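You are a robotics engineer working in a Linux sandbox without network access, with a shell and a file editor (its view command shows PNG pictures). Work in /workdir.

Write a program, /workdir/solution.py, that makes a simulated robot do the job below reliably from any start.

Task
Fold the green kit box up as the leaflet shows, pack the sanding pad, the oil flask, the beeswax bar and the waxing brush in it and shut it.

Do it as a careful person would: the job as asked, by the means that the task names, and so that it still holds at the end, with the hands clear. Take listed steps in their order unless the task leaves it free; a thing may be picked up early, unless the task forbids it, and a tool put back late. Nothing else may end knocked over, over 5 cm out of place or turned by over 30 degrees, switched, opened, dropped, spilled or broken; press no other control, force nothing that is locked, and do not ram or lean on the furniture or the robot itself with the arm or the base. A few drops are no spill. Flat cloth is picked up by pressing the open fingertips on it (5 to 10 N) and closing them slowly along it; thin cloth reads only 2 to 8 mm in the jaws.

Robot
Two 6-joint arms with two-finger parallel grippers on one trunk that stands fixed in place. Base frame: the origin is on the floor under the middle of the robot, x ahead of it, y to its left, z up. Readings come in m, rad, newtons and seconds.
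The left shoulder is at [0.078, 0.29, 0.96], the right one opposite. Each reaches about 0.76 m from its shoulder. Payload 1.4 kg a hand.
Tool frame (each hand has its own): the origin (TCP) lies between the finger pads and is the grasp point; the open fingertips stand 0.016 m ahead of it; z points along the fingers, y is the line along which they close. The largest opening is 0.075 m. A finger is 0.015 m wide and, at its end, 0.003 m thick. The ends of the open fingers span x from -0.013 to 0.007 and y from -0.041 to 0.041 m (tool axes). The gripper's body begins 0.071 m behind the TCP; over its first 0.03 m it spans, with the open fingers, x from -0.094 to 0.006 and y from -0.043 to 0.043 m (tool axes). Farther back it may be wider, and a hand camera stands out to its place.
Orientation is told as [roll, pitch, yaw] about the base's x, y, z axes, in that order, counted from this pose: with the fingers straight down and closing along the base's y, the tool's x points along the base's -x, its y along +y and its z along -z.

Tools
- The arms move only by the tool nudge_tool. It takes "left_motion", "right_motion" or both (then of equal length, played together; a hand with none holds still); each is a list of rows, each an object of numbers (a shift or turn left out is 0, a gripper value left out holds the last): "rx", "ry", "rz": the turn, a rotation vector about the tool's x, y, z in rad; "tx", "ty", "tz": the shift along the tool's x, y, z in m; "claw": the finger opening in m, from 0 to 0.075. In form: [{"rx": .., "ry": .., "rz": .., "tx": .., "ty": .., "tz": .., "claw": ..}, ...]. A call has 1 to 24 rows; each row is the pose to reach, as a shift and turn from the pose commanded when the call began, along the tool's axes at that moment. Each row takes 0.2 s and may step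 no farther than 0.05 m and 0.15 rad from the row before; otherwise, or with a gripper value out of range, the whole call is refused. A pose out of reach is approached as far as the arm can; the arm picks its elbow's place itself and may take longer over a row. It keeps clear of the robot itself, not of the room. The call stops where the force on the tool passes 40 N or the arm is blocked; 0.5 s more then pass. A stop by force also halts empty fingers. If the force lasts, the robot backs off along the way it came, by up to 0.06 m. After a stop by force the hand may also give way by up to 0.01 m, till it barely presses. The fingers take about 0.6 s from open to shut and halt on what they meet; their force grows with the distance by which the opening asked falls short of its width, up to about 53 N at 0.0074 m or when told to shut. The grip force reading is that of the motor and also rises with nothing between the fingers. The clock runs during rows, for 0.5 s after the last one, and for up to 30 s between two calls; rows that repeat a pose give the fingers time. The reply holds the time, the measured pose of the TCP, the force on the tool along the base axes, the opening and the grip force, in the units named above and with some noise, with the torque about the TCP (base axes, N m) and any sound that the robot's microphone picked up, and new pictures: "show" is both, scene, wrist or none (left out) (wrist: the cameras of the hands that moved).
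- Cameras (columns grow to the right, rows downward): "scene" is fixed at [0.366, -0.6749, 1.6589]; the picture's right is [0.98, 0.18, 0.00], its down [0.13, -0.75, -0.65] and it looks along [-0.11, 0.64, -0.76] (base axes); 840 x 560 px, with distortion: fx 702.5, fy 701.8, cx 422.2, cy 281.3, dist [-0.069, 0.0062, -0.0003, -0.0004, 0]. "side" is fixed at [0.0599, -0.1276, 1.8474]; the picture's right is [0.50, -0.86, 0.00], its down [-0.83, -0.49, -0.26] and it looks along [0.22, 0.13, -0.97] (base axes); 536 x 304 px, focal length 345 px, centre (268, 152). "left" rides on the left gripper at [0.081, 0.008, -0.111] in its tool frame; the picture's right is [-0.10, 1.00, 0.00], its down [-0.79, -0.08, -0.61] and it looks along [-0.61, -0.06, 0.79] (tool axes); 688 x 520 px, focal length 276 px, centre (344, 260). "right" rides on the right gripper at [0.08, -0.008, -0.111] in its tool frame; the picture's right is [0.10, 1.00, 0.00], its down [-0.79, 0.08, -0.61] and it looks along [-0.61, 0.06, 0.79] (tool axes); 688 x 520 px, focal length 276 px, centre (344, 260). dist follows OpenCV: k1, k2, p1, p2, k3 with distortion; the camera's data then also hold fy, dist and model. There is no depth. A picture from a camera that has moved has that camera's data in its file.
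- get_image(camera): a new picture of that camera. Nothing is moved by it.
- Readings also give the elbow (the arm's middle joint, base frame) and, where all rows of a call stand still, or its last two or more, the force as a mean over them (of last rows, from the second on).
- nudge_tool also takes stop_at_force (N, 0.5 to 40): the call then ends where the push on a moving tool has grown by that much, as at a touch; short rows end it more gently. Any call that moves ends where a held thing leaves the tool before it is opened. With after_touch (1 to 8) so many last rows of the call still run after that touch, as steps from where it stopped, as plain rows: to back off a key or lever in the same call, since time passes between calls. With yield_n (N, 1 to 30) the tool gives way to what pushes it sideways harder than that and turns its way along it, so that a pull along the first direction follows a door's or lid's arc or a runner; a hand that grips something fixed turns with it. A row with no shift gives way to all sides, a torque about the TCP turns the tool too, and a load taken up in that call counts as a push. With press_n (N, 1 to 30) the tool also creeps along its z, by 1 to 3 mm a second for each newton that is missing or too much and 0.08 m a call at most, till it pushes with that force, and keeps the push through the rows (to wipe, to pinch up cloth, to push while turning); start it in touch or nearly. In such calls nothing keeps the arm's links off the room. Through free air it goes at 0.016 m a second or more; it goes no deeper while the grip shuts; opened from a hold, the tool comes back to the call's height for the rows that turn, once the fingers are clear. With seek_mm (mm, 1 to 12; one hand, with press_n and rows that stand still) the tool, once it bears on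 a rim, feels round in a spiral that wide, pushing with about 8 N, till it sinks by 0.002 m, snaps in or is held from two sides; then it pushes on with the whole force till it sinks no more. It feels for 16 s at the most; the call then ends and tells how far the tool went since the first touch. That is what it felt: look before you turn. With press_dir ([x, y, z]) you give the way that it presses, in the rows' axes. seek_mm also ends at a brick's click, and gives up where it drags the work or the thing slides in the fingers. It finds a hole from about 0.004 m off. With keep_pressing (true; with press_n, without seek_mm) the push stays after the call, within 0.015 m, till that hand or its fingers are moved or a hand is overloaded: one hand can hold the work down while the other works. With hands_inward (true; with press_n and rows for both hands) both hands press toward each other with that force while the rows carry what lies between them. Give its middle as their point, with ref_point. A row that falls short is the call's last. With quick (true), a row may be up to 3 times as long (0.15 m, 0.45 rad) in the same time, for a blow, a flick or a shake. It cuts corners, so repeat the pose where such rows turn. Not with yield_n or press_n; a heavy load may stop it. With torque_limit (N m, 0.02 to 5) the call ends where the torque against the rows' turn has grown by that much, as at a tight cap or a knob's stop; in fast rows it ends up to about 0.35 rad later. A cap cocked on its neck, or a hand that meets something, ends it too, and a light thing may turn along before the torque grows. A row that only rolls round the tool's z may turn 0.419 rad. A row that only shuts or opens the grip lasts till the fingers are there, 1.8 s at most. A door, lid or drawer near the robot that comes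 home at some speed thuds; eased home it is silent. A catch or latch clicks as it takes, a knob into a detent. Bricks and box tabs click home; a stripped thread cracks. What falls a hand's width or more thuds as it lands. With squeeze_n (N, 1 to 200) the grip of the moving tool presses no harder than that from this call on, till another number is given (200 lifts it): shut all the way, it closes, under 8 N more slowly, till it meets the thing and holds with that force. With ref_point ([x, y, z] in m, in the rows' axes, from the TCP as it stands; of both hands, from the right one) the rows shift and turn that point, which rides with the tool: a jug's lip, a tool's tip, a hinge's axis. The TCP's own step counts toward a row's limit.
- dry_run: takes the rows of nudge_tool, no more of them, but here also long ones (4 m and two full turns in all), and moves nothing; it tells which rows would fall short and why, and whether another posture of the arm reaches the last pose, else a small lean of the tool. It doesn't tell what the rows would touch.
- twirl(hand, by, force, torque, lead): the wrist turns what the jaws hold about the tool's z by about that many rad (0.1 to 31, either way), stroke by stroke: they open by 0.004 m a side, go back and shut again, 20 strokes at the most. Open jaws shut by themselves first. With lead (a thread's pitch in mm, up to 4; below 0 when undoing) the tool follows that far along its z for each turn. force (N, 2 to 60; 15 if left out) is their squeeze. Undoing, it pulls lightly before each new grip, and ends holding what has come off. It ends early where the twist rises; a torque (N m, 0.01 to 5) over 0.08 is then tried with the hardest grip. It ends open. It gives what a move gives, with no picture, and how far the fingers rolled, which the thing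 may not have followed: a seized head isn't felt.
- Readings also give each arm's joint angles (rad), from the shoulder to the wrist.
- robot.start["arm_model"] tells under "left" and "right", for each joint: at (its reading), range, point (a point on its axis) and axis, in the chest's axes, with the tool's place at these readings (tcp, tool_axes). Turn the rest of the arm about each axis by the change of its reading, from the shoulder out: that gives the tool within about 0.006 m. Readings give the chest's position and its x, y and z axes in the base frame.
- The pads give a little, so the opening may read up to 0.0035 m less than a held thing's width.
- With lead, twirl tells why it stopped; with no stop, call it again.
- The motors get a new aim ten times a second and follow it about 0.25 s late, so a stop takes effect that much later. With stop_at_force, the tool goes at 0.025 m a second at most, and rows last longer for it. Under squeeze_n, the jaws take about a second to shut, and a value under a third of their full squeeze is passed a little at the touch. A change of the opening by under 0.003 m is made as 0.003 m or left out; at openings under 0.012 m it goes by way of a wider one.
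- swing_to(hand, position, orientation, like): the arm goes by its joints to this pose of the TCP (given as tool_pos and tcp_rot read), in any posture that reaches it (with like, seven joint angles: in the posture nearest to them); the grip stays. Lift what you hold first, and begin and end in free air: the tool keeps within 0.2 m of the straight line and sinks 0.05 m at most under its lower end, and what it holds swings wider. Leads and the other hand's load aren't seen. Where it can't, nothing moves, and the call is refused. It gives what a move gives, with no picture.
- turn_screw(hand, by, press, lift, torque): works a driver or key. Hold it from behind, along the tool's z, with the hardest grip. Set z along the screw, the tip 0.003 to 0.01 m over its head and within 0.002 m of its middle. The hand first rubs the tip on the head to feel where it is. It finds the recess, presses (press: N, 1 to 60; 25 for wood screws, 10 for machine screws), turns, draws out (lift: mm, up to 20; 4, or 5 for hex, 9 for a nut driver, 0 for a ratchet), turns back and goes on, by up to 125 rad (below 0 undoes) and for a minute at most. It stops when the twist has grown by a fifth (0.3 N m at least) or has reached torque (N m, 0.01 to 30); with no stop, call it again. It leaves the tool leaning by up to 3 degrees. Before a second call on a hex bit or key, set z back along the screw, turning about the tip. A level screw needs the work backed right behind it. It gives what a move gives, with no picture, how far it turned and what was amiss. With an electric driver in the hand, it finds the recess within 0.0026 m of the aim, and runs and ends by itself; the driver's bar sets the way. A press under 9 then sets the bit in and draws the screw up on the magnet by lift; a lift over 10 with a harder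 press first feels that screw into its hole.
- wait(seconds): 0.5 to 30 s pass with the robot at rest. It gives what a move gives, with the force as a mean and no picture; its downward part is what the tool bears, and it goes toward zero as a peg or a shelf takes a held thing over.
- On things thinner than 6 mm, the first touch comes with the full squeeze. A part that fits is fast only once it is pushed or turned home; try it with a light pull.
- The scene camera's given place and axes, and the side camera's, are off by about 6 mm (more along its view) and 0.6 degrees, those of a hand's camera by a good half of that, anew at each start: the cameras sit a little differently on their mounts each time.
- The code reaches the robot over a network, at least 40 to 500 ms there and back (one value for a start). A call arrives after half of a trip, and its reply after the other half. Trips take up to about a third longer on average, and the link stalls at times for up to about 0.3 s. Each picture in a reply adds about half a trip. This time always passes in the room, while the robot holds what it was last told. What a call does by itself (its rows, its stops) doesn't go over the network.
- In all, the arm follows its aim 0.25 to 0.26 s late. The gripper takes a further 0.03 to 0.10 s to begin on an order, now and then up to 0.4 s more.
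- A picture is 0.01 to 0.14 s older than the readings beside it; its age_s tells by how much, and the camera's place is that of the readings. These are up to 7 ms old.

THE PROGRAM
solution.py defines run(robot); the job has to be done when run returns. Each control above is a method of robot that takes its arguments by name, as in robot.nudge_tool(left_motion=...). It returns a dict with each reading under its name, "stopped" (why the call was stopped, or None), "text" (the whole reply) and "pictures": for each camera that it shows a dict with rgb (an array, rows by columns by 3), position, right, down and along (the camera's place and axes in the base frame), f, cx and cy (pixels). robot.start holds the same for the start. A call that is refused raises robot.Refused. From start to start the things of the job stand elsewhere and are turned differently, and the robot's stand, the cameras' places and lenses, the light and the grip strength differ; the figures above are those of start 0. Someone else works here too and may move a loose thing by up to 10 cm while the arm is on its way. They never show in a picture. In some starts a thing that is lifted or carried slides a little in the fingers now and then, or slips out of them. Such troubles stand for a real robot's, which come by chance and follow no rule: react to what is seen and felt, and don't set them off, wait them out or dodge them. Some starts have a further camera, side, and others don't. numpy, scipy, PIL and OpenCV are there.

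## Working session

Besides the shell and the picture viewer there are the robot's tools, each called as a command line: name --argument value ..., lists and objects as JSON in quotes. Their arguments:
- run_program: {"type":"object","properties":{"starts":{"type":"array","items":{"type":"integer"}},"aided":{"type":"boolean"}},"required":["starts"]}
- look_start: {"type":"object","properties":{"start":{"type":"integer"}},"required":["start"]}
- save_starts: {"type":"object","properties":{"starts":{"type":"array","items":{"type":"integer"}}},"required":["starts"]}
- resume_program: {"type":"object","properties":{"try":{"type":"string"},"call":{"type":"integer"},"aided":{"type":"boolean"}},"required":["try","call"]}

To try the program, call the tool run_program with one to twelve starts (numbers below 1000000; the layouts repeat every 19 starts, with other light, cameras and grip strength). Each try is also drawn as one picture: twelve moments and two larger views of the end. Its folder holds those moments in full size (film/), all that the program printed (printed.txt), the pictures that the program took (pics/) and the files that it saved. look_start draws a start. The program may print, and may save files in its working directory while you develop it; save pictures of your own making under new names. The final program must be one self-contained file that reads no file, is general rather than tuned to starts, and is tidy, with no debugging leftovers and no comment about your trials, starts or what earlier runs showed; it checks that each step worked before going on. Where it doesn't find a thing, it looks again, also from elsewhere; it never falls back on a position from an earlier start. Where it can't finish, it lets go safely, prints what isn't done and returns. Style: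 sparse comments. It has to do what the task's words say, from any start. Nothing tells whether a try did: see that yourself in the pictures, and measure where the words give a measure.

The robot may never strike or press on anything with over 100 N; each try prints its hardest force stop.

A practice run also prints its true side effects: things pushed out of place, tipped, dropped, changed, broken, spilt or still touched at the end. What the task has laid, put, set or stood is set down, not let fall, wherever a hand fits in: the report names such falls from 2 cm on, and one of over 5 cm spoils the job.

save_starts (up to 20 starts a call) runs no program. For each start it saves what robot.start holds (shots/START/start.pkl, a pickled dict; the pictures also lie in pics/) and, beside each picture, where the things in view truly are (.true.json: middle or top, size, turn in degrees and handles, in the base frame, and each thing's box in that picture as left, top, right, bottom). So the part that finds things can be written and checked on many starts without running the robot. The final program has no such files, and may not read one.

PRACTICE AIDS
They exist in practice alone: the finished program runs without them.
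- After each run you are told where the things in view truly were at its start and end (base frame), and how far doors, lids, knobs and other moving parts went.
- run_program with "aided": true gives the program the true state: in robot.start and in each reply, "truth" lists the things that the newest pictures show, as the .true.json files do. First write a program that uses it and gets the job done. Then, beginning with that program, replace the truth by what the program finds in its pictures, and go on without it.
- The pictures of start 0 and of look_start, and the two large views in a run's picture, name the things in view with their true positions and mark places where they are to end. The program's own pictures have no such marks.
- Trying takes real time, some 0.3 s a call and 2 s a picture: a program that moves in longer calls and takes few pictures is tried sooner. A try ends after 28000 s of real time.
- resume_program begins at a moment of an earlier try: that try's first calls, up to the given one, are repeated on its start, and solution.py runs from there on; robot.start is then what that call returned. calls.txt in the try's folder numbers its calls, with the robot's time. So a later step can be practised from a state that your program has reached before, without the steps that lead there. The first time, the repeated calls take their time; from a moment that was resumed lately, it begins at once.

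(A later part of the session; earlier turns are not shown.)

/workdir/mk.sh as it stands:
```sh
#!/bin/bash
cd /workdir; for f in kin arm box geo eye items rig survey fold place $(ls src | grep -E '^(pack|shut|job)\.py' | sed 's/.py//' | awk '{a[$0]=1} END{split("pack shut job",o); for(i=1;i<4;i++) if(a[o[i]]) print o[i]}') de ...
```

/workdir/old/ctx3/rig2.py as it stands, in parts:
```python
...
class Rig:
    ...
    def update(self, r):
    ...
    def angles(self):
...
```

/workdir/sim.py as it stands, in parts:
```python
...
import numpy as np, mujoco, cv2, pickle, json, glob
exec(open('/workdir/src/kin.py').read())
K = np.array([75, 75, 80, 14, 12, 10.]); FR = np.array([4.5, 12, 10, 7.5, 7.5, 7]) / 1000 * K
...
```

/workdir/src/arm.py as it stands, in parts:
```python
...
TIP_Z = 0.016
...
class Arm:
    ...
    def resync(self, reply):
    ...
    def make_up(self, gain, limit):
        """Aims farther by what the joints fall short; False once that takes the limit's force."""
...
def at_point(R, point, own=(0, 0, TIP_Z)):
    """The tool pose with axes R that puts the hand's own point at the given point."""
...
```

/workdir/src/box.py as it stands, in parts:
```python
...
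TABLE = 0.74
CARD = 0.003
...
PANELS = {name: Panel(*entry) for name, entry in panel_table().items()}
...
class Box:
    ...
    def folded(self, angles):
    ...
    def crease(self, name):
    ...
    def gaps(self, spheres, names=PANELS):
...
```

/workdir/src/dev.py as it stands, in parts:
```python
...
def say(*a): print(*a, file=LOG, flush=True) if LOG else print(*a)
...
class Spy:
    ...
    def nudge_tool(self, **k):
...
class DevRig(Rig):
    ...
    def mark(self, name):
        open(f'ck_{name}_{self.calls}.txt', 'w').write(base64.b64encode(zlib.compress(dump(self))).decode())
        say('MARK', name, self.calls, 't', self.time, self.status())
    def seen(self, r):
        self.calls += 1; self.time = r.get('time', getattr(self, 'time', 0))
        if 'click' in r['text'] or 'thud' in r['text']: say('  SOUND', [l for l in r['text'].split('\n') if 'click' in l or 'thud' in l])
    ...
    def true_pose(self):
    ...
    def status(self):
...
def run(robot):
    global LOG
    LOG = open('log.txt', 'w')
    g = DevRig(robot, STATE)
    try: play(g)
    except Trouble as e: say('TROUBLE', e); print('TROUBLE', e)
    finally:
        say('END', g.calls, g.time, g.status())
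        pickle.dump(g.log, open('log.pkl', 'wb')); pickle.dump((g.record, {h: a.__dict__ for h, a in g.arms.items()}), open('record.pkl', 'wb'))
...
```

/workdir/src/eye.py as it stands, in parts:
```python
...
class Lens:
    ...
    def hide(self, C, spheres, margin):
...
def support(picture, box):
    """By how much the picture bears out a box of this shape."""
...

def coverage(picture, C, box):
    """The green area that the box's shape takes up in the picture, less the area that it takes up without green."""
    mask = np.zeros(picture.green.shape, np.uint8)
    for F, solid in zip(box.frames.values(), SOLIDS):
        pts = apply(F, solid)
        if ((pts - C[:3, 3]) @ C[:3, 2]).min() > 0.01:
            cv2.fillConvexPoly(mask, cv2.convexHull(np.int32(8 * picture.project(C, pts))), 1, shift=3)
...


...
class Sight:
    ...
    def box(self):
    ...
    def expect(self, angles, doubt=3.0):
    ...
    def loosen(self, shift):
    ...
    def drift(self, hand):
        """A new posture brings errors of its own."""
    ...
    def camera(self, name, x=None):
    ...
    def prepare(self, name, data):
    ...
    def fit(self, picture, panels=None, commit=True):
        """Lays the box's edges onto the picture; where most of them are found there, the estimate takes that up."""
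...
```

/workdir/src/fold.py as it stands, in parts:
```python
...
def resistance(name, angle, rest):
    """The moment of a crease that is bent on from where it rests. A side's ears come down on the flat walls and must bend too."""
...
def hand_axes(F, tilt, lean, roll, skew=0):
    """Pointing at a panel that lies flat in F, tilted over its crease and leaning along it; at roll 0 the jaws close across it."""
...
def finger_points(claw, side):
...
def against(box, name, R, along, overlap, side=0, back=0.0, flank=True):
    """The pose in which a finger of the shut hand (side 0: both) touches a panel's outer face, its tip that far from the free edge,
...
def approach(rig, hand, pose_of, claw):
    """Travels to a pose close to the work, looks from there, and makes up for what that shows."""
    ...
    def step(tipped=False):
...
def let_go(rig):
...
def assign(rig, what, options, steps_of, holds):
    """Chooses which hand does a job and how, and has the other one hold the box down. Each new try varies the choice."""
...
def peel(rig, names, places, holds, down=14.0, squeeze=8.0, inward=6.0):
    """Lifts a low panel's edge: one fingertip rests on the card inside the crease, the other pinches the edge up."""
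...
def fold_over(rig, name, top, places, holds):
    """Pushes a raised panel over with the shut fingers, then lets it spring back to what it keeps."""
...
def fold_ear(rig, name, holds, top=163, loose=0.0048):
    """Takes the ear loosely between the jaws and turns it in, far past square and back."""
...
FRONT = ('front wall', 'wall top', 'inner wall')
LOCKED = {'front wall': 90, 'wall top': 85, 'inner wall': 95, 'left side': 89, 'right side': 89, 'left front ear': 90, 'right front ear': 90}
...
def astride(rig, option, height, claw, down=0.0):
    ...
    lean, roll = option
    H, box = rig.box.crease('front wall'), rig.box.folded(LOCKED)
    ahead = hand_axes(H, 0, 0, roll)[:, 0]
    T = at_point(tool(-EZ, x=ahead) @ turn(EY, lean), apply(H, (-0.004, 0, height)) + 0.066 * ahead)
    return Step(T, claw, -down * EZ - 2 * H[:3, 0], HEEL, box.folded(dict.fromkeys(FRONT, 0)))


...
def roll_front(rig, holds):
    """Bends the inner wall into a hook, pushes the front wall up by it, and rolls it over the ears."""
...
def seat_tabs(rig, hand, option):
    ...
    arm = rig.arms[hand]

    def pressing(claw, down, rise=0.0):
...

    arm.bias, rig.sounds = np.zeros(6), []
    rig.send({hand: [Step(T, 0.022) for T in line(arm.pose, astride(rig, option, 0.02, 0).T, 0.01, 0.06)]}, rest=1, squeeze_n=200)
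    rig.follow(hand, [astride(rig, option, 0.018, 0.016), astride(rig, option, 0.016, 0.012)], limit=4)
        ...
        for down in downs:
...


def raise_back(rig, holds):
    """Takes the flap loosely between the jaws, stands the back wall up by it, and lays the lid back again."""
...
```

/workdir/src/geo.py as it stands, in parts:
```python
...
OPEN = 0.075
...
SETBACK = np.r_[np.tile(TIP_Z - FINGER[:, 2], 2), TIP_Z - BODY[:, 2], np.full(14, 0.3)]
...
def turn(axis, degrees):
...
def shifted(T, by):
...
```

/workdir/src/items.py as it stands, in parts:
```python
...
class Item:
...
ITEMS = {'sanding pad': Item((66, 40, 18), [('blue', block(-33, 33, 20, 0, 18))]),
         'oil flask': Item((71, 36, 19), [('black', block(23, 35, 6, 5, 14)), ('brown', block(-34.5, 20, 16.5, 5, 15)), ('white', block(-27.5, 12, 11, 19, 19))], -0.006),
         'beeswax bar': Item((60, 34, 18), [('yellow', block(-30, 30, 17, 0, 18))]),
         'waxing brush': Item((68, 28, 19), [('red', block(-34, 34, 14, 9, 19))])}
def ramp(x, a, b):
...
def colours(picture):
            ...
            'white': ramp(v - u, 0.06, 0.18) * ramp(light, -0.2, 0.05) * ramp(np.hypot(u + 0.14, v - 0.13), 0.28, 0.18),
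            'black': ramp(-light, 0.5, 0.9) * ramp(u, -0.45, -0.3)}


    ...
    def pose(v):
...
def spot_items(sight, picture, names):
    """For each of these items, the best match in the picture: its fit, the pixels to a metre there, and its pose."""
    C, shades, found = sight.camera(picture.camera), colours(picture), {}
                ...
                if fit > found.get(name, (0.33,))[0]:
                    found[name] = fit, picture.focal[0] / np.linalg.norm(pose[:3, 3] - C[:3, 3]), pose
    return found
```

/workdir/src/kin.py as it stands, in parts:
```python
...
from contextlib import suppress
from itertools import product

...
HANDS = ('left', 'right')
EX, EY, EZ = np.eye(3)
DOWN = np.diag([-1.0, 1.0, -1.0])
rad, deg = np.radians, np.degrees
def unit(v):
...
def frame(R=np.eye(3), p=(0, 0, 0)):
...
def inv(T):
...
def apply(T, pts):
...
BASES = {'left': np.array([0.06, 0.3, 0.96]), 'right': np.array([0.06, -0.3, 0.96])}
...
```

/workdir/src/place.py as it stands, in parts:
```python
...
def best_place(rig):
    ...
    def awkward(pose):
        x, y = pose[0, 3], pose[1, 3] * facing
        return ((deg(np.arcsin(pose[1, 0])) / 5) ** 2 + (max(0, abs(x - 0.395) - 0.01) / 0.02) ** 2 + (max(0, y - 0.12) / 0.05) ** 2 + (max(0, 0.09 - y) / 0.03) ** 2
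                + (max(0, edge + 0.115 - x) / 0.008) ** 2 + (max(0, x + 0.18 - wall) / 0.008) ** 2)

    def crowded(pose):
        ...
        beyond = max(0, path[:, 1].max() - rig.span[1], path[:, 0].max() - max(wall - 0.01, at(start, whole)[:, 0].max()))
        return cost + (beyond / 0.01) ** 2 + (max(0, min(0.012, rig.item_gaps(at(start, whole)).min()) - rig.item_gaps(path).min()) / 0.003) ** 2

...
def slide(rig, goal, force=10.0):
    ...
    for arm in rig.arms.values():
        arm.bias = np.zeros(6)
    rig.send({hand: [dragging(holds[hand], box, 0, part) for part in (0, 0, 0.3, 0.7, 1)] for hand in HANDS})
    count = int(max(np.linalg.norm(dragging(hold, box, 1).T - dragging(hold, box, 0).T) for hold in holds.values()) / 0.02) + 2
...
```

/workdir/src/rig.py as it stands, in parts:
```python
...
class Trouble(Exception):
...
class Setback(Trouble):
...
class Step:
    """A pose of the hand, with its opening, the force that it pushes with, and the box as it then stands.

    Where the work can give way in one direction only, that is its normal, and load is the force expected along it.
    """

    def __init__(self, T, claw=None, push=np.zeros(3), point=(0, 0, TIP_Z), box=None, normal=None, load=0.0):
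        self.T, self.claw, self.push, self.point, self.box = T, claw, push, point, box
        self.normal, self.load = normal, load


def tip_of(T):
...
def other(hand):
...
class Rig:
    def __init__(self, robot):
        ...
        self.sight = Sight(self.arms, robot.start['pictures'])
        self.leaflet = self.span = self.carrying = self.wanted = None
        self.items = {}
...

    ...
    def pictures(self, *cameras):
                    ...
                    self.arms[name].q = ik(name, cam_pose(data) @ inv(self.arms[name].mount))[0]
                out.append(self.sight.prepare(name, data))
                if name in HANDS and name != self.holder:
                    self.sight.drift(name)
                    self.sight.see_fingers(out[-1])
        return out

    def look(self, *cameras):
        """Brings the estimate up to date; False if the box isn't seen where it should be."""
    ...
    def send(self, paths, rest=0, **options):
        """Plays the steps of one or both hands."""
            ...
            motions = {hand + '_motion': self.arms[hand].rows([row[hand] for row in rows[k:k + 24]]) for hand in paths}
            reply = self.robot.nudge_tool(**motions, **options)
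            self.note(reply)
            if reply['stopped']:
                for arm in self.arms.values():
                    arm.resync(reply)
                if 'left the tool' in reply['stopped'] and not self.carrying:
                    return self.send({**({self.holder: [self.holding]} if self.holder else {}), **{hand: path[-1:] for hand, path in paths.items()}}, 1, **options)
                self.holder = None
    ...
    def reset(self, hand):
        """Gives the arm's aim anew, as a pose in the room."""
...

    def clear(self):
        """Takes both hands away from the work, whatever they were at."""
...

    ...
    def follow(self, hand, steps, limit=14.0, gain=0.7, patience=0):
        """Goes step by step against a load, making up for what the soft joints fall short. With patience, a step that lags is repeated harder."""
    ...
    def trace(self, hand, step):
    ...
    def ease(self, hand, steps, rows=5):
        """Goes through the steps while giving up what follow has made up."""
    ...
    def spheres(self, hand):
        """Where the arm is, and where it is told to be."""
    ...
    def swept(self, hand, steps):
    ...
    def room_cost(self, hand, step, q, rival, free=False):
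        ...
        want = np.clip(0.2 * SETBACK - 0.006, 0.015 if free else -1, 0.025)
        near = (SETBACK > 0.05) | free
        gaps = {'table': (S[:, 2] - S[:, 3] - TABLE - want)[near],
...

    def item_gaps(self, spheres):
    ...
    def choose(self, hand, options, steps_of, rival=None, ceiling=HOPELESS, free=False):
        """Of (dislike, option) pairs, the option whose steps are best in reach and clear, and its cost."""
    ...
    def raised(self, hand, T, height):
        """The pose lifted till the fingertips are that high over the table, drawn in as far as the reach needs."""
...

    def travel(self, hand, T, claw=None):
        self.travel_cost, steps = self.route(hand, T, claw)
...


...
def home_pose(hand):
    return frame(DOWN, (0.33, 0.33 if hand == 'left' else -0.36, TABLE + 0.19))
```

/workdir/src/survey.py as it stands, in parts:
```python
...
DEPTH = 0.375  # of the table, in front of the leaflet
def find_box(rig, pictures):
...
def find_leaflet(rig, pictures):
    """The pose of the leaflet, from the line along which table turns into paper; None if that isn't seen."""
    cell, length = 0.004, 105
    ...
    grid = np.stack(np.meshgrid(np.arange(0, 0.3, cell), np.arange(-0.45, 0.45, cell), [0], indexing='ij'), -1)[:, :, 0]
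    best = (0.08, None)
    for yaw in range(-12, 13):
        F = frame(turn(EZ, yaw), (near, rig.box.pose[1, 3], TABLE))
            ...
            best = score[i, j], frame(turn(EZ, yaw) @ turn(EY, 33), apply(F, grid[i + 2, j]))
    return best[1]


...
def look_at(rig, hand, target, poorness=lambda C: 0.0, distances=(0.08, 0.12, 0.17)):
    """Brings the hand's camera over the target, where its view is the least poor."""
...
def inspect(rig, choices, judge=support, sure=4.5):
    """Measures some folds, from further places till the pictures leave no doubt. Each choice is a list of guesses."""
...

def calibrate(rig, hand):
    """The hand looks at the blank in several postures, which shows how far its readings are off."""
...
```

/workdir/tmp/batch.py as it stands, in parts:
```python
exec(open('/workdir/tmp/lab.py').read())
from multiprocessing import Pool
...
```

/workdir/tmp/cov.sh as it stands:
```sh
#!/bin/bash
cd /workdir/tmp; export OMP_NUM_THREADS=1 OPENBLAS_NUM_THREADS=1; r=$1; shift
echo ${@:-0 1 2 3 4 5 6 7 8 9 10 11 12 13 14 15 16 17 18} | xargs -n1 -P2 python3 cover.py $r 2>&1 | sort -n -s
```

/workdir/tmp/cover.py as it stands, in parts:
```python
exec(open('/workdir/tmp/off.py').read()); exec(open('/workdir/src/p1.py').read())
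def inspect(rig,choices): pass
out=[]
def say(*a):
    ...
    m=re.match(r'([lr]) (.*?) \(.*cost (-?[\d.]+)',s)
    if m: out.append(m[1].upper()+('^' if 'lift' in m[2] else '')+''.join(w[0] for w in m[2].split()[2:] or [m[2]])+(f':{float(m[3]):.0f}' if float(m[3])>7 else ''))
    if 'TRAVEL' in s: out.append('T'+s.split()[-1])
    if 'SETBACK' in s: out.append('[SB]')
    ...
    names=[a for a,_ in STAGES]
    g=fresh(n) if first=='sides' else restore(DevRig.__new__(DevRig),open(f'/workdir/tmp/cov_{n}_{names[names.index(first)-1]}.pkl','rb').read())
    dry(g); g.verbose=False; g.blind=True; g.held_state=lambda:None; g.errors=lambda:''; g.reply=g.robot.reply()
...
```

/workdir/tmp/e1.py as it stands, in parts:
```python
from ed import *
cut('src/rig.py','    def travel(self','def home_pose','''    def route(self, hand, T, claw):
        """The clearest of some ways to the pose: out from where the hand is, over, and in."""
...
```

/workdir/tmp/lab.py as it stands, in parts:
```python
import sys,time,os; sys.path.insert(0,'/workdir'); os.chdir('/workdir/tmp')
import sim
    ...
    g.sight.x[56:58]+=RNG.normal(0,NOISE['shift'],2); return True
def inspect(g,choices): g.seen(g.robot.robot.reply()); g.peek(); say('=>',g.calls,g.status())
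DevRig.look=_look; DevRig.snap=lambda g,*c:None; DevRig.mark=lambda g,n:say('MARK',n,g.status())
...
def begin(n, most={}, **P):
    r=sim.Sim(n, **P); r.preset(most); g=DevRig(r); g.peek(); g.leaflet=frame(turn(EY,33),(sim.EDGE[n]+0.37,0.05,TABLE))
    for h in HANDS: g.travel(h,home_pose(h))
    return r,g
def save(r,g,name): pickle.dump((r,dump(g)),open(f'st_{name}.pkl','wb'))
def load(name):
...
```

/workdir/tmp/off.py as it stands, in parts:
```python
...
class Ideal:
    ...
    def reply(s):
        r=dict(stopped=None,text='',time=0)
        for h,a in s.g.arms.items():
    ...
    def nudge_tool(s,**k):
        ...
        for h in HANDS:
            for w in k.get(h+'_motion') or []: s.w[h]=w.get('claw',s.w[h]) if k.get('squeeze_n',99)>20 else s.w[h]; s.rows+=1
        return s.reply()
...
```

```bash
cd /workdir; cat > src/pack.py <<'E'


# ---------------------------------------------------------------- packing
ROOM = np.array([(-0.085, -0.072), (0.085, 0.06)])  # of the tray's floor, clear of where the wings and the flap come down
BERTHS = [(x, y) for y in (0.023, -0.031) for x in (0.041, -0.041)]
SQUEEZE = 20


def corners(name, F):
    return apply(F, list(product(*zip(ITEMS[name].low, ITEMS[name].high))))


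def is_packed(rig, name, margin=0.0):
    p = apply(inv(rig.box.pose), corners(name, rig.items[name]))[:, :2]
    return (p > ROOM[0] + margin).all() and (p < ROOM[1] - margin).all()


def filling(name, F):
    """The item as spheres."""
    item = ITEMS[name]
    pts = list(product(np.linspace(-1, 1, 5) * (item.high[0] - 0.008), np.linspace(-1, 1, 3) * (item.high[1] - 0.008), [0.01]))
    return np.c_[apply(F, pts), np.full(len(pts), 0.009)]


def berths(rig, name):
    """Free places in the tray, each with a dislike: those of two rows of two, else any other, else on top of the rest."""
    floor = rig.box.pose @ frame(p=CARD * EZ)
    rows = [(-20 * y, floor @ frame(p=(x, y, 0))) for x, y in BERTHS]
    others = [(2.0, floor @ frame(turn(EZ, yaw), (x, y, 0))) for x, y, yaw in product(np.linspace(-0.06, 0.06, 7), np.linspace(-0.045, 0.035, 6), (0, 90))]
    for places in (rows, others):
        places = [(dislike, F) for dislike, F in places if rig.item_gaps(filling(name, F)).min() > 0.002
                  and (np.abs(apply(inv(floor), corners(name, F))[:, :2] - ROOM.mean(0)) < np.diff(ROOM, axis=0) / 2 - 0.004).all()]
        if places:
            return places[:8]
    return [(0.0, F @ frame(p=ITEMS[under].height * EZ)) for under, F in rig.items.items() if under != name and is_packed(rig, under)]


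def way_stations(rig, name):
    """Free places on the table."""
    wall, places = rig.leaflet[0, 3], []
    for x, y in product(np.arange(wall - DEPTH + 0.06, wall - 0.05, 0.04), np.arange(rig.span[0], rig.span[1] - 0.04, 0.04)):
        column = np.array([(x, y, TABLE + z, 0.04) for z in np.arange(0.01, 0.15, 0.03)])
        if min(rig.box.gaps(column).min(), rig.item_gaps(column).min()) > 0.015:
            places += [frame(turn(EZ, yaw), (x, y, TABLE)) for yaw in range(0, 180, 45)]
    return places


def grip_pose(name, grip):
    """The hand's pose in the item's frame, and the item's width between the jaws."""
    item, (yaw, pitch, roll) = ITEMS[name], grip
    width, middle = (item.width, item.middle) if yaw % 180 == 0 else (item.length, 0.0)
    T = at_point(turn(EZ, yaw) @ DOWN @ turn(EY, pitch) @ turn(EX, roll), (middle, 0, 0.01), (-0.001, 0, 0.008))
    return shifted(T, EZ * (0.004 - apply(T, finger_points(width + 0.008, 0))[:, 2].min())), width


def taking(name, F, grip, lift=0.0, room=0.022):
    T, width = grip_pose(name, grip)
    return Step(shifted(F @ T, lift * EZ), min(OPEN, width + room), exempt=0.012)


def leaving(name, hand, grip, place, lift=0.0):
    """Where the reach asks for it, the hand leans toward its arm, and the item comes down on an edge."""
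    G, flip, lean = place
    own, width = grip_pose(name, grip)
    F = frame(turn(unit(np.cross(EZ, BASES[hand] - G[:3, 3])), lean) @ G[:3, :3] @ turn(EZ, flip), G[:3, 3])
    lowest = min(corners(name, F)[:, 2].min(), apply(F @ own, finger_points(width + 0.008, 0))[:, 2].min() - 0.002)
    return Step(shifted(F @ own, (G[2, 3] - lowest + lift) * EZ), min(OPEN, width + 0.01), exempt=0.012)


def plan_carry(rig, name):
    """The hand, its grip and the place that gets the item into the tray, or else to where it can be taken there from."""
    item, F = ITEMS[name], rig.items[name]
    rivals = {hand: rig.swept(other(hand), [Step(home_pose(other(hand)))]) for hand in HANDS}
    across = [((pitch / 25) ** 2 + (roll / 7) ** 2 + rig.tries * rig.dice.random(), (yaw, pitch, roll))
              for yaw, pitch, roll in product((0, 180), (0, 12, -12, 22, -22, 30, -30, -40), (0, 10, -10))]
    lengthwise = [(dislike + 10, (yaw + 90, pitch, roll)) for dislike, (yaw, pitch, roll) in across if roll == 0 and item.length < 0.069]

    def setting(places):
        options = [(dislike + (lean / 13) ** 2, (G, flip, lean)) for dislike, G in places for flip in (0, 180) for lean in (0, 13, 25)]
        return cache(lambda hand, grip: rig.choose(hand, options, lambda place: [leaving(name, hand, grip, place, lift) for lift in (0, 0.03)], rivals[hand], 30))

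    def best(F, grips, set_down, ceiling):
        plan = None
        for hand, (dislike, grip) in product(HANDS[::-1], sorted(grips)):
            cost = dislike + rig.cost(hand, [taking(name, F, grip)], rivals[hand], ceiling - dislike)
            if cost < ceiling and cost + set_down(hand, grip)[1] < ceiling and set_down(hand, grip)[0]:
                ceiling, plan = cost + set_down(hand, grip)[1], (hand, grip, set_down(hand, grip)[0])
        return ceiling, plan

    into_tray = setting(berths(rig, name))
    cost, plan = best(F, across, into_tray, 50)
    if cost > 14:
        level = [option for option in across if option[1][2] == 0]
        stations = [(best(G, level, into_tray, cost - 8), G) for G in way_stations(rig, name)]
        stations = [(onward, G) for (onward, found), G in stations if found]
        cost, plan = min((cost, plan), best(F, across + lengthwise, setting(stations), cost + 20 * (plan is None)), key=lambda pair: (pair[1] is None, pair[0]))
    if plan is None:
        raise Setback(f'no way to carry the {name}')
    say(f'{plan[0][0]} carry {name}', plan[1], (apply(inv(rig.box.pose), plan[2][0][:3, 3])[:2] * 1000).round(), plan[2][1:], f'cost {cost:.1f}')
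    return plan


def pick_up(rig, name, hand, grip):
    arm, planned = rig.arms[hand], rig.items[name]
    if np.linalg.norm(rig.arms[other(hand)].goal - home_pose(other(hand))) > 0.05:
        rig.travel(other(hand), home_pose(other(hand)))
    above = taking(name, planned, grip, 0.04)
    rig.travel(hand, above.T, above.claw)
    for lift in (0.022, None):
        F = see_items(rig, hand, [name]).get(name)
        if F is None:
            raise Setback(f'the {name} is not where it was')
        F = F @ frame(turn(EZ, 180 * (F[:3, 0] @ planned[:3, 0] < 0 and not ITEMS[name].middle)))
        if np.linalg.norm(F[:3, 3] - planned[:3, 3]) > 0.025 or F[:3, 0] @ planned[:3, 0] < 0.95:
            raise Setback(f'the {name} has moved')
        if lift:
            rig.follow(hand, [taking(name, F, grip, lift)] * 2, limit=3)
    rig.follow(hand, [taking(name, F, grip, lift) for lift in (0.012, 0.003, 0)], limit=2)
    rig.trace(hand, taking(name, F, grip))
    if (tip_of(arm.pose) - tip_of(arm.goal))[2] > 0.008:
        raise Setback(f'a finger has come down on the {name}')
    rig.send({hand: [Step(arm.goal, 0.0)]}, rest=1, squeeze_n=SQUEEZE)
    say('  grip', round(arm.width * 1000), arm.grip)
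    if arm.width < 0.008:
        raise Setback(f'the jaws missed the {name}')
    rig.carrying = hand, apply(inv(arm.goal), filling(name, F)[1::3, :3])


def set_down(rig, name, hand, grip, place):
    arm = rig.arms[hand]
    rig.ease(hand, [Step(rig.raised(hand, arm.goal, height)) for height in (0.015, 0.03, 0.05)], rows=3)
    home = inv(rig.box.pose) @ place[0]
    rig.travel(hand, rig.raised(hand, leaving(name, hand, grip, place).T, 0.085))
    rig.sight.loosen(0.002)
    if not rig.look(hand) and not rig.look('scene', 'side'):
        find_box(rig, rig.pictures('scene', 'side', hand))
    if np.abs(home[:2, 3]).max() < 0.07:
        place = rig.box.pose @ home, *place[1:]
    rig.follow(hand, [Step(leaving(name, hand, grip, place, lift).T) for lift in (0.06, 0.035, 0.015, 0.004, 0)], limit=3)
    rig.trace(hand, leaving(name, hand, grip, place))
    if arm.width < 0.008:
        raise Setback(f'the {name} has slipped out')
    if (tip_of(arm.pose) - tip_of(arm.goal))[2] > 0.02:
        raise Setback(f'the {name} does not go down')
    rig.carrying, rig.items[name] = None, place[0] @ frame(turn(EZ, place[1]))
    rig.send({hand: [Step(arm.goal, arm.width + 0.012)]}, rest=2, squeeze_n=200)
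    rig.ease(hand, [Step(rig.raised(hand, arm.goal, height)) for height in (0.012, 0.03, 0.05, 0.07)], rows=4)


def carry(rig, name):
    rig.wanted = name
    hand, grip, place = plan_carry(rig, name)
    rig.worker = hand
    pick_up(rig, name, hand, grip)
    for goal in (place, place, (rig.items[name], 0, 0), (rig.items[name], 0, 0)):
        try:
            return set_down(rig, name, hand, grip, goal)
        except Setback as why:
            if not rig.carrying or rig.arms[hand].width < 0.008:
                raise
            say('SETBACK', why)
    raise Trouble(f'could not set the {name} down')


def pack(rig):
    let_go(rig)
    failures, unsure = dict.fromkeys(ITEMS, 0), list(ITEMS)
    for _ in range(24):
        name = None
        try:
            find_items(rig, unsure)
            loose = [name for name in ITEMS if not is_packed(rig, name)]
            if not loose and len(unsure) == len(ITEMS):
                return
            if loose:
                name = min(loose, key=lambda name: (failures[name], -rig.items[name][1, 3]))
                rig.tries, unsure = failures[name], [name]
                carry(rig, name)
            if len(loose) <= 1:
                unsure = list(ITEMS)
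        except Setback as why:
            say('SETBACK', why)
            if name:
                failures[name] += 1
            rig.rise(rig.worker)
        rig.wanted = None
    raise Trouble('could not pack the ' + ', the '.join(name for name in ITEMS if not is_packed(rig, name)))
E
cat > src/shut.py <<'E'


# ---------------------------------------------------------------- shutting
SHUT = {'back wall': 90, 'lid': 91, 'flap': 87}


def shut_lid(rig, holds, span=0.07, pin=0.01):
    """One hand pushes the lid over and holds it ajar on both fingertips, the other tucks the flap in."""
    wall, lid, kept = (rig.box.angles[name] for name in ('back wall', 'lid', 'flap'))
    rest = wall + lid

    def state(total, flap=kept):
        upright = min(wall + total - rest, np.interp(total, (140, 160), (90, 87)))
        return rig.box.folded({'back wall': upright, 'lid': total - upright, 'flap': flap})

    def push(option, total, back=0.0, more=0.0):
        along, tilt, lean, roll, low, last = option
        now = state(total)
        R = hand_axes(now.crease('back wall'), min(-last, max(total - 180, np.interp(total, (60, 110), (-tilt, -low)))), lean, roll)
        side = np.sign(-R[:, 1] @ now.crease('back wall')[:3, 0])
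        overlap = np.interp(total, (45, 95), (0.02, PANELS['lid'].length - span - pin))
        T, (out, _) = against(now, 'lid', R, along, overlap, side, back, flank=total < 65)
        claw = np.interp(total, (60, 100), (0, span))
        inward = now.frames['lid'][:3, 2]
        pinning = np.interp(total - 180 + low, (0, 10), (0, 9))
        turning = max(0.0, resistance('lid', total, rest) - pinning * pin) / (out + PANELS['back wall'].length * (total < 90)) + more
        point = (0.002, side * claw / 2 * (turning - pinning) / (turning + pinning + 1e-9), TIP_Z)
        return Step(T @ frame(p=(0, -side * claw / 2, 0)), claw, turning * inward + pinning * unit(inward - EZ), point, now)

    def tuck(option, total, flap, back=0.0):
        along, tilt, lean, roll = option
        now = state(total, flap)
        T, _ = against(now, 'flap', hand_axes(now.crease('front wall'), -tilt, lean, roll), along, 0.014, back=back, flank=False)
        return Step(T, 0.0, now.frames['flap'][:3, 2] * resistance('flap', flap, kept) / 0.03, box=now)

    def lower(*totals, more=0.0):
        rig.send({hand: [push(option, total, more=more) for total in totals]})
        rig.trace(hand, push(option, totals[-1]))
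        rig.sight.expect({name: state(totals[-1]).angles[name] for name in ('back wall', 'lid')}, 4)

    options = [((along / 0.03) ** 2 + ((tilt - 50) / 15) ** 2 + (lean / 25) ** 2 + ((45 - low) / 8) ** 2 + last / 10, (along, tilt, lean, roll, low, last))
               for along, tilt, lean, roll, low, last in product((0, 0.025, -0.025), (50, 40), (0, 15, -15, 30, -30), (0, 180), (45, 38), (0, 10, 20))]
    hand, option = assign(rig, 'shut the lid', options, lambda o: [push(o, rest, 0.01)] + [push(o, a) for a in (45, 65, 90, 120, 145, 165, 180) if a > rest], holds)
    helper, way = other(hand), rig.box.crease('front wall')[:3, 0]
    options = [((along / 0.025) ** 2 + ((tilt - 35) / 20) ** 2 + (lean / 30) ** 2 + (roll % 90 != 0) * 0.3 + rig.tries * rig.dice.random(), (along, tilt, lean, roll))
               for along, tilt, lean, roll in product((0, 0.02, -0.02), (45, 35, 25, 15, 5), (0, 15, -15, 30, -30, 42, -42), range(0, 360, 45))]
    grip, cost = rig.choose(helper, options, lambda o: [tuck(o, 155, kept, 0.012), tuck(o, 160, 100)], rig.swept(hand, [push(option, a) for a in (155, 165)]), 400)
    if grip is None:
        raise Trouble('no way to tuck the flap in')
    say(f'{helper[0]} tuck', grip, f'cost {cost:.1f}')

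    approach(rig, hand, lambda: push(option, rest, 0.012).T, push(option, rest).claw)
    marks = [rest] + [a for a in (55, 80, 100, 120, 133) if a > rest + 6] + [145]
    for a, b in zip(marks, marks[1:]):
        lower(*np.linspace(a, b, int(abs(b - a) / 5) + 2)[1:])
        rig.arms[hand].make_up(0.5, 2)
    let_go(rig)
    rig.travel(helper, shifted(tuck(grip, 155, kept, 0.012).T, 0.04 * way), 0.0)
    lower(148, 151, 153, 155)
    rig.sight.loosen(0.006)
    rig.look('scene', helper)
    ajar = rig.box.angles['back wall'] + rig.box.angles['lid'] - 155
    rig.follow(helper, [tuck(grip, 155 + ajar, kept, back) for back in (0.012, 0.004, 0.0)], limit=3)
    for total, flap in zip((155, 155, 155, 156, 158, 161, 164), (kept + 12, 78, 88, 97, 101, 100, 99)):
        tucking = tuck(grip, total + ajar * (total < 157), flap)
        rig.send({helper: [tucking], hand: [push(option, total, more=2 * (total > 157))]})
        rig.trace(helper, tucking)
        rig.arms[helper].make_up(0.6, 4)
    rig.ease(helper, [Step(shifted(tucking.T, d * (way + 0.5 * EZ))) for d in (0, 0.005, 0.015, 0.03, 0.05)])
    lower(168, 172, 176, 180, more=4)
    last = push(option, 182, more=10)
    rig.ease(hand, [last])
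    rig.trace(hand, last)
    rig.send({hand: [Step(last.T, None, part * last.push, last.point) for part in (0.6, 0.3, 0)] + [Step(shifted(last.T, z * EZ)) for z in (0.01, 0.03, 0.06)]})
    rig.sight.expect(SHUT, 4)
    rig.worker = helper
    rig.clear()
E
cat > src/job.py <<'E'


# ---------------------------------------------------------------- the job
ON_BASE = [('base', spot) for spot in ((0, -0.03), (0, 0.03), (0, -0.05), (0, 0.05), (0, 0), (0.04, 0), (-0.04, 0))]
ON_LID = [('lid', spot) for spot in ((0.02, 0), (0, 0), (0.02, 0.03), (0.02, -0.03), (0.05, 0), (-0.015, 0))]
ON_RIM = [('wall top', (0.0035, along)) for along in (0, 0.04, -0.04, 0.07, -0.07)]
ON_FLAT = [('lid', (0.09, 0)), ('lid', (0.04, 0))] + ON_BASE


def any_angle(name, top=130, least=-12):
    return [{name: angle} for angle in range(least, top, 3)]


def total(rig, names):
    return sum(rig.box.angles[name] for name in names)


def persist(rig, what, done, action, check, tries=6):
    """Repeats an action till the check shows that it has worked."""
    for rig.tries in range(tries):
        if done():
            return
        try:
            action()
        except Setback as why:
            say('SETBACK', why)
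            rig.clear()
        check()
    if not done():
        raise Trouble(f'could not {what}')


def fold_panel(rig, name, top, enough, places, holds):
    def action():
        if rig.box.angles[name] < 9:
            peel(rig, [name], places, holds)
        else:
            fold_over(rig, name, top + 3 * max(0, rig.tries - 1), places, holds)
    persist(rig, 'fold the ' + name, lambda: rig.box.angles[name] > enough, action, lambda: inspect(rig, [any_angle(name)]), 8)


def far_first(rig, part):
    return sorted((f'left {part}', f'right {part}'), key=lambda name: -rig.box.frames[name][0, 3])


def get_ready(rig):
    pictures = [rig.sight.prepare(name, data) for name, data in rig.robot.start['pictures'].items()]
    if find_box(rig, pictures) < 0.6:
        seek_box(rig)
    rig.leaflet = find_leaflet(rig, pictures)
    for hand in HANDS:
        rig.travel(hand, home_pose(hand))
    rig.look('scene', 'side')
    for hand in HANDS:
        calibrate(rig, hand)
        if hand == 'right':
            find_items(rig, ITEMS)
        rig.travel(hand, home_pose(hand))
    ys = np.r_[rim(rig.box)[:, 1], [F[1, 3] for F in rig.items.values()]]
    rig.span = ys.min(), ys.max()


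def lift_inner_wall(rig):
    persist(rig, 'lift the inner wall', lambda: total(rig, FRONT) > 9, lambda: peel(rig, FRONT[1:], [0, 0.012, -0.012], ON_BASE),
            lambda: inspect(rig, [[{'wall top': angle / 3, 'inner wall': angle * 2 / 3} for angle in range(-6, 50, 3)]]))


def fold_sides(rig):
    for name in far_first(rig, 'side'):
        fold_panel(rig, name, 143, 73, [0, 0.03, -0.03, 0.055, -0.055], ON_BASE)


def fold_ears(rig, end):
    for name in far_first(rig, end + ' ear')[::-1]:
        persist(rig, 'fold the ' + name, lambda: rig.box.angles[name] > 76, lambda: fold_ear(rig, name, ON_FLAT), lambda: inspect(rig, [any_angle(name, least=-39)]), 4)


def fold_front(rig):
    shapes = [dict(zip(FRONT, angles)) for angles in product(range(0, 91, 10), (8, 25, 45), range(15, 100, 12))] + [{name: LOCKED[name] for name in FRONT}]

    def check():
        if 'click' not in rig.sounds:
            inspect(rig, [shapes, any_angle('left front ear', 140, 45), any_angle('right front ear', 140, 45)])
    lift_inner_wall(rig)
    persist(rig, 'fold the front wall', lambda: total(rig, FRONT) > 262, lambda: roll_front(rig, ON_BASE), check, 5)


def fold_back(rig):
    def action():
        if rig.box.angles['flap'] < 9:
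            peel(rig, ['flap'], [0, 0.03, -0.03, 0.05, -0.05], ON_BASE)
        else:
            raise_back(rig, ON_BASE)
    persist(rig, 'raise the back wall', lambda: rig.box.angles['back wall'] > 9, action, lambda: inspect(rig, [any_angle('back wall', 60), any_angle('flap', 60)]))


def fold_lid(rig):
    for name in far_first(rig, 'wing'):
        fold_panel(rig, name, 168, 84, [0, 0.015, -0.015], ON_LID)
    rig.mark('wings')
    fold_panel(rig, 'flap', 100, 42, [0, 0.02, -0.02, 0.045, -0.045], ON_LID)
    let_go(rig)
    for hand in HANDS:
        rig.travel(hand, home_pose(hand))
    inspect(rig, [any_angle('back wall', 60)])


def shut_box(rig):
    shapes = [{'back wall': wall, 'lid': lid, 'flap': 57} for wall, lid in product(range(15, 80, 8), range(0, 70, 8))]
    shapes += [{**SHUT, 'lid': lid} for lid in range(70, 93, 3)]
    persist(rig, 'shut the lid', lambda: total(rig, ('back wall', 'lid')) > 175, lambda: shut_lid(rig, ON_RIM),
            lambda: inspect(rig, [shapes], lambda picture, box: support(picture, box) + coverage(picture, box) / 1e-4), 4)
    rig.clear()
E
cat > src/p1.py <<'E'

STAGES=[('cal',lambda g: g.blind or get_ready(g)),('square',square_up),('peeled',lift_inner_wall),('sides',fold_sides),('frontears',lambda g:fold_ears(g,'front')),('tray',fold_front),('backears',lambda g:fold_ears(g,'back')),
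        ('back',fold_back),('folded',fold_lid),('packed',pack),('shut',shut_box)]
def stages(g,first,last):
    names=[n for n,_ in STAGES]
    for n,f in STAGES[names.index(first):names.index(last)+1]:
        for left in (2,1,0):
            try: f(g); break
            except Setback as why:
                say('SETBACK in stage', why); g.clear()
                if not left: raise
        g.mark(n)
def play(g): stages(g,'cal','shut')
E
cat > tmp/e.py <<'E'
import sys; sys.path.insert(0,'/workdir/tmp'); from ed import *
sub('src/kin.py',"from itertools","from functools import cache\nfrom itertools")
sub('src/items.py',"'black': ramp(-light, 0.5, 0.9) * ramp(u, -0.45, -0.3)}","'black': ramp(-light, 0.4, 0.8) * ramp(u, -0.45, -0.3) * ramp(v - u, 0.05, 0.2)}")
sub('src/eye.py',"def coverage(picture, C, box):","def coverage(picture, box):")
sub('src/eye.py',"    mask = np.zeros(picture.green.shape, np.uint8)\n    for F, solid","    C, mask = box.pose @ picture.view, np.zeros(picture.green.shape, np.uint8)\n    for F, solid")
f='src/rig.py'
sub(f,"normal=None, load=0.0):","normal=None, load=0.0, exempt=0.05):")
sub(f,"self.normal, self.load = normal, load","self.normal, self.load, self.exempt = normal, load, exempt")
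sub(f,"load is the force expected along it.\n","load is the force expected along it.\n    The fingers may touch the work for the exempt length from their tips.\n")
sub(f,"near = (SETBACK > 0.05) | free","near = (SETBACK > step.exempt) | free")
sub(f,"(0.33, 0.33 if hand == 'left' else -0.36, TABLE + 0.19)","(0.32, 0.41 if hand == 'left' else -0.38, TABLE + 0.19)")
sub(f,"    def clear(self):",'''    def rise(self, hand):
        """Lets go and lifts the hand straight up."""
        arm, self.carrying = self.arms[hand], None
        with suppress(Setback):
            self.send({hand: [Step(arm.goal, max(0.03, arm.width + 0.012))]}, rest=2, squeeze_n=200)
            self.ease(hand, [Step(self.raised(hand, arm.goal, height)) for height in (0.02, 0.04, 0.06, 0.08)], rows=2)
        self.reset(hand)

    def clear(self):''')
sub(f,"""                    self.sight.drift(name)
""","""                    self.sight.drift(name)
""")
sub(f,"""                out.append(self.sight.prepare(name, data))
""","""                out.append(self.sight.prepare(name, data))
                if self.carrying:
                    out[-1].hide(self.sight.camera(name), np.c_[apply(self.arms[self.carrying[0]].pose, self.carrying[1]), np.full(len(self.carrying[1]), 0.022)], 0)
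""")
sub(f,"""            reply = self.robot.nudge_tool(**motions, **options)
""","""            try:
                reply = self.robot.nudge_tool(**motions, **options)
            except self.robot.Refused as why:
                for arm in self.arms.values():
                    arm.resync(self.reply)
                raise Setback(why)
""")
sub('src/survey.py',"def calibrate(",'''def see_items(rig, hand, names):
    """Notes and gives the poses of those items that the hand's camera shows well from where it is."""
    picture = rig.pictures(hand)[0]
    rig.sight.fit(picture)
    eye = rig.sight.camera(hand)[:3, 3]
    found = {name: pose for name, (fit, pose) in spot_items(rig.sight, picture, names).items()
             if fit > 0.42 and np.linalg.norm(eye - pose[:3, 3]) < min(0.42, 1.45 * (eye[2] - TABLE))}
    rig.items.update(found)
    rig.spotted(found, hand)
    return found


def find_items(rig, names):
    """Looks for the items from near by: where they last were, where the fixed cameras show them, then all over the table."""
    missing = list(names)

    def spots():
        yield from (rig.items[name][:3, 3] for name in list(missing) if name in missing and name in rig.items)
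        yield np.array([0.42, -0.2, TABLE])
        for hand in HANDS:
            rig.travel(hand, home_pose(hand))
        for picture in rig.pictures('scene', 'side'):
            yield from (pose[:3, 3] for name, (_, pose) in spot_items(rig.sight, picture, list(missing)).items() if name in missing)
        yield rig.box.pose[:3, 3]
        yield from (np.array([x, y, TABLE]) for y, x in product((-0.25, -0.05, 0.15, -0.42, 0.35), (0.62, 0.3, 0.46)))

    if rig.items:
        missing = [name for name in missing if name not in see_items(rig, rig.worker, missing)]
    for spot in spots() if missing else ():
        hand = HANDS[int(spot[1] < 0.05)]
        if hand != rig.worker:
            rig.travel(rig.worker, home_pose(rig.worker))
        rig.worker = hand
        look_at(rig, hand, spot, lambda C: 20 * (1 + unit(spot - C[:3, 3])[2]) + 20 * abs(C[2, 3] - TABLE - 0.26))
        for name in see_items(rig, hand, missing):
            missing.remove(name)
        if not missing:
            return
    if missing:
        raise Trouble('could not find the ' + ', the '.join(missing))


def calibrate(''')
sub('src/survey.py',"        missing = [name for name in missing if name not in see_items(rig, rig.worker, missing)]\n","        for name in see_items(rig, rig.worker, missing):\n            missing.remove(name)\n")
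sub('src/items.py',"found[name] = fit, picture.focal[0] / np.linalg.norm(pose[:3, 3] - C[:3, 3]), pose","found[name] = fit, pose")
sub('src/items.py',": its fit, the pixels to a metre there, and its pose",": its fit and its pose")
sub('src/survey.py',"return best[1]","return best[1]")
sub('src/survey.py',"    best = (0.08, None)\n","    best = (0.08, frame(turn(EY, 33), (rim(rig.box)[:, 0].max() + 0.02, rig.box.pose[1, 3], TABLE)))\n")
sub('src/survey.py',"turns into paper; None if that isn't seen.","turns into paper; just behind the blank if that isn't seen.")
sub('src/rig.py',"self.leaflet = self.span = self.carrying = self.wanted = None","self.leaflet = frame(p=(2, 0, 0))\n        self.span = self.carrying = self.wanted = None")
sub('src/dev.py',"    def travel(",'''    def spotted(self, found, hand):
        out = []
        for k, F in found.items():
            t = self.things.get(k)
            if t and 'green kit box' in self.things:
                D = inv(frame(turn(EZ, t['yaw']), t['centre'])) @ self.true_pose() @ inv(self.box.pose) @ F
                out.append(f"{k.split()[1]} {(D[:2, 3] * 1000).round()} {(deg(np.arctan2(D[1, 0], D[0, 0])) + 90) % (360 if 'flask' in k else 180) - 90:.0f}" + (f" tilt {t['tilt']}" if t.get('tilt') else ''))
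        say(f'  {self.calls} see', hand[0], *out)
    def travel(''')
sub('src/dev.py',"        say('MARK', name, self.calls, 't', self.time, self.status())\n","""        say('MARK', name, self.calls, 't', self.time, self.status())
        if name in ('packed', 'shut') and 'green kit box' in self.things: say('ITEMS', *[(k.split()[1], (apply(inv(self.true_pose()), t['centre']) * 1000).round()) for k, t in self.things.items() if k in ITEMS])
""")
sub('src/dev.py',"    finally:\n","    except Exception:\n        import traceback; say('CRASH', traceback.format_exc())\n    finally:\n")
sub('src/fold.py',"    arm.bias, rig.sounds = np.zeros(6), []\n","    arm.bias = np.zeros(6)\n")
sub('src/fold.py',"    box = rig.box\n    H = box.crease('front wall')\n","    box, rig.sounds = rig.box, []\n    H = box.crease('front wall')\n")
# coverage harness
f='tmp/cover.py'
sub(f,"def inspect(rig,choices): pass\n","""def inspect(rig,choices,*a): pass
def find_items(rig,names): pass
def see_items(rig,hand,names): return {k:rig.items[k] for k in names}
def seek_box(rig): pass
import json
def truth(n):
    return {x['name']:x for f in glob.glob(f'/workdir/shots/{n}/pics/*.true.json') for x in json.load(open(f))['things']}
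""")
sub(f,"    if 'TRAVEL' in s:","    if 'carry' in s and 'cost' in s: out.append(s[0].upper()+s.split()[3][:2]+('' if re.search(r'\\[ *-?41\\. +(23|-31)\\.\\]',s) else '*')+':%.0f'%float(s.split()[-1]))\n    if 'GOAL' in s: out.append('G%s%s'%(a[1].round(),a[2]))\n    if 'TRAVEL' in s:")
sub(f,"    if m: out.append(m[1].upper()+('^'","    if m and 'carry' not in s: out.append(m[1].upper()+('^'")
sub(f,"first=='sides'","first=='square'",0)
sub(f,"            for h in HANDS: g.travel(h,home_pose(h))\n","""            t_=truth(n); g.items={k:frame(turn(EZ,t_[k]['yaw']),(*t_[k]['centre'][:2],TABLE)) for k in ITEMS}; ys=np.r_[rim(g.box)[:,1],[F[1,3] for F in g.items.values()]]; g.span=ys.min(),ys.max()
            for h in HANDS: g.travel(h,home_pose(h))
""")
sub('tmp/off.py',"s.w[h]=w.get('claw',s.w[h]) if k.get('squeeze_n',99)>20 else s.w[h]","s.w[h]=w.get('claw',s.w[h]) if k.get('squeeze_n',99)>20 else 0.035 if k['squeeze_n']==20 else s.w[h]")
sub('tmp/off.py',"text='',time=0)","text='click',time=0)")
sub('tmp/lab.py',"def inspect(g,choices):","def inspect(g,choices,*a):")
E
python3 tmp/e.py; ./mk.sh p1; time tmp/cov.sh square-square
```

```text
0 0s 
1 1s G[415.  87.]0.0 Ls Rs
2 1s G[365. 158.]0.0 Ls Rs
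3 1s G[428. 113.]0.0 Ls Rs
4 3s G[440. 193.]8.0 Ls Rs
5 1s G[403. 155.]4.0 Ls Rs
6 2s G[403. 202.]0.0 Ls Rs
7 5s G[340. 182.]-13.0 Ls Rs G[390. 137.]0.0 Ls Rs
8 1s G[378. 233.]0.0 Ls Rs
9 1s G[378.  64.]0.0 Ls Rs
10 1s G[390. 124.]0.0 Ls Rs
11 2s G[440. 142.]8.0 Ls Rs
12 1s G[403. 146.]0.0 Ls Rs
13 1s G[403. 200.]0.0 Ls Rs
14 0s 
15 1s G[403.  85.]0.0 Ls Rs
16 3s G[403.  66.]0.0 Ls Rs
17 1s G[428. -45.]180.0 Ls Rs G[ 428. -120.]180.0 Ls Rs
18 1s G[378. 150.]0.0 Ls Rs
real	0m24.543s
user	0m44.226s
sys	0m1.923s
```

```bash
cd /workdir; sed -i 's|rig.item_gaps(path).min()) / 0.003) \*\* 2|rig.item_gaps(path).min()) / 0.0015) ** 2|; s|(max(0, 0.09 - y) / 0.03) \*\* 2|max(0, 0.09 - y) / 0.02|' src/place.py; time tmp/cov.sh square-shut 2>&1 | cut -c1-260
```

```text
Still running in the background as job /tmp/bash_jobs.1000/8510de5fc8d9 (pid 10489).
```

```bash
cd /workdir; cat /tmp/bash_jobs.1000/8510de5fc8d9/rc /tmp/bash_jobs.1000/8510de5fc8d9/stdout /tmp/bash_jobs.1000/8510de5fc8d9/stderr 2>&1 | cut -c1-260; ps aux | grep cover.py | grep -v grep | cut -c1-150; ls -lt tmp/cov_*.txt | head -20 | awk '{print $5,$8,$9}'
```

```text
0
0 91s L^iw L^ls Lls R^rs Lrs:7 Lrfe Llfe Lfw Lrbe Llbe R^f Rbw R^lw Rlw R^rw Rrw Rf Rbr:7 Rba:3 Rpa:2 Rfl:3 Rl:8 Lt
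1 28s G[415.  87.]0.0 Ls Rs L^iw L^ls Lls L^rs Lrs Lrfe Llfe:15 Lfw Lrbe !! no way to fold the left back ear
2 129s G[365. 158.]0.0 Ls Rs L^iw L^ls Lls R^rs Rrs:8 Lrfe Llfe Lfw Lrbe Llbe R^f Rbw R^lw Rlw R^rw Rrw Rf Rbr:1 Rpa*:3 Lpa:0 Rba*:66 T13 Lba:-0 Rfl:2 Rl:8 Lt
3 98s G[428. 113.]0.0 Ls Rs L^iw L^ls Lls L^rs Lrs Lrfe Llfe:8 Lfw Lrbe Llbe:18 R^f Rbw R^lw Rlw R^rw Rrw Rf Rbr:1 Rfl:2 Rba*:17 Rba:2 Rpa:2 Rl Lt
4 109s G[440. 193.]8.0 Ls Rs L^iw L^ls Lls L^rs Lrs Lrfe Llfe Lfw Lrbe Llbe R^f Rbw L^lw:22 Llw:9 R^rw Rrw Rf Lba:-0 Rfl:2 Rpa:6 Rbr:14 Rl:9 Lt
5 83s G[403. 155.]4.0 Ls Rs L^iw L^ls Lls L^rs Lrs Lrfe Llfe Lfw Lrbe Llbe R^f Rbw R^lw Rlw R^rw Rrw Rf Rbr:9 Rba:3 Rpa:3 Rfl:4 Rl:8 Lt
6 67s G[403. 202.]0.0 Ls Rs L^iw L^ls Lls L^rs Lrs Lrfe Llfe Lfw Lrbe Llbe R^f Rbw R^lw Rlw R^rw Rrw Rf Rfl:6 Rba:3 Lbr:2 Rpa:6 Rl:8 Lt
7 93s G[340. 197.]-13.0 Ls Rs L^iw L^ls Lls L^rs Lrs:10 Lrfe Llfe Lfw Lrbe Llbe R^f Rbw R^lw Rlw !! no way to lift the right wing
8 98s G[378. 233.]0.0 Ls Rs L^iw L^ls Lls L^rs Rrs Lrfe Llfe Lfw Lrbe Llbe R^f Rbw R^lw Rlw R^rw Rrw Rf Lpa:3 Lba:2 Rfl:3 Rbr:5 Rl:9 Lt
9 57s G[378.  64.]0.0 Ls Rs L^iw L^ls Lls R^rs Rrs Lrfe Llfe Lfw Lrbe Llbe R^f Rbw R^lw Rlw R^rw Rrw Rf Rbr:1 Rfl:0 Rba:1 Rpa:2 Rl Lt
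10 122s G[390. 124.]0.0 Ls Rs L^iw L^ls Lls R^rs Rrs Lrfe Llfe Lfw Lrbe Llbe R^f Rbw R^lw Rlw R^rw Rrw Rf Rfl:0 [SB] Rba:1 Rbr:3 [SB] [SB] [SB] [SB] [SB] [SB] [SB] [SB] [SB] [SB] [SB] [SB] [SB] [SB] [SB] [SB] [SB] [SB] [SB] [SB] !! could not pack the sanding p
11 32s G[440. 142.]8.0 Ls Rs L^iw L^ls Lls L^rs Lrs Lrfe Llfe:11 Lfw Lrbe !! no way to fold the left back ear
12 75s G[403. 146.]0.0 Ls Rs L^iw L^ls Lls L^rs Lrs Lrfe Llfe Lfw Lrbe Llbe R^f Rbw R^lw Rlw R^rw Rrw Rf Rbr:4 Rpa:1 Rba:2 Rfl:4 Rl:8 Lt
13 66s G[403. 200.]0.0 Ls Rs L^iw L^ls Lls R^rs Rrs Lrfe Llfe Lfw Lrbe Llbe R^f Rbw R^lw Rlw R^rw Rrw Rf Lbr:0 Rpa:2 Lba:0 Rfl:3 Rl:8 Lt
14 74s L^iw L^ls Lls R^rs Rrs Lrfe Llfe Lfw Lrbe Llbe R^f Rbw R^lw Rlw R^rw Rrw Rf Rpa:1 Rbr:2 Rfl:1 Rba:2 Rl Lt
15 83s G[403.  85.]0.0 Ls Rs L^iw L^ls Lls L^rs Rrs Lrfe Llfe Lfw Lrbe Llbe:15 R^f Rbw R^lw Rlw R^rw Rrw Rf Rpa:-0 Rfl:8 Rba:1 Rbr:2 Rl Lt
16 113s G[353.  96.]-13.0 Ls Rs L^iw L^ls Lls L^rs Lrs:8 Lrfe Llfe Lfw Lrbe Llbe R^f Rbw R^lw Rlw !! no way to lift the right wing
17 88s G[428. -45.]180.0 Ls Rs G[ 428. -120.]180.0 Ls Rs R^iw R^rs Rrs L^ls Rls Rlfe Rrfe:10 Rfw Rlbe Rrbe:13 L^f Lbw L^rw Lrw L^lw Llw Lf Rbr:1 Rpa:1 Rba:1 Rfl:2 Ll:8 Rt
18 99s G[378. 150.]0.0 Ls Rs L^iw L^ls Lls R^rs Rrs Lrfe Llfe Lfw Lrbe Llbe R^f Rbw R^lw Rlw R^rw Rrw Rf Rba:1 Rpa:1 Rbr:3 Rfl:7 Rl:8 Lt

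real	13m58.016s
user	25m53.105s
sys	0m15.432s
2240 00:52 tmp/cov_18.txt
2415 00:52 tmp/cov_17.txt
1520 00:51 tmp/cov_16.txt
2115 00:50 tmp/cov_15.txt
1978 00:49 tmp/cov_14.txt
2116 00:49 tmp/cov_13.txt
2698 00:48 tmp/cov_10.txt
2119 00:48 tmp/cov_12.txt
986 00:46 tmp/cov_11.txt
2195 00:46 tmp/cov_8.txt
2096 00:46 tmp/cov_9.txt
1566 00:45 tmp/cov_7.txt
2156 00:44 tmp/cov_6.txt
2136 00:43 tmp/cov_5.txt
2176 00:43 tmp/cov_4.txt
2215 00:42 tmp/cov_3.txt
2358 00:41 tmp/cov_2.txt
1988 00:40 tmp/cov_0.txt
973 00:39 tmp/cov_1.txt
```

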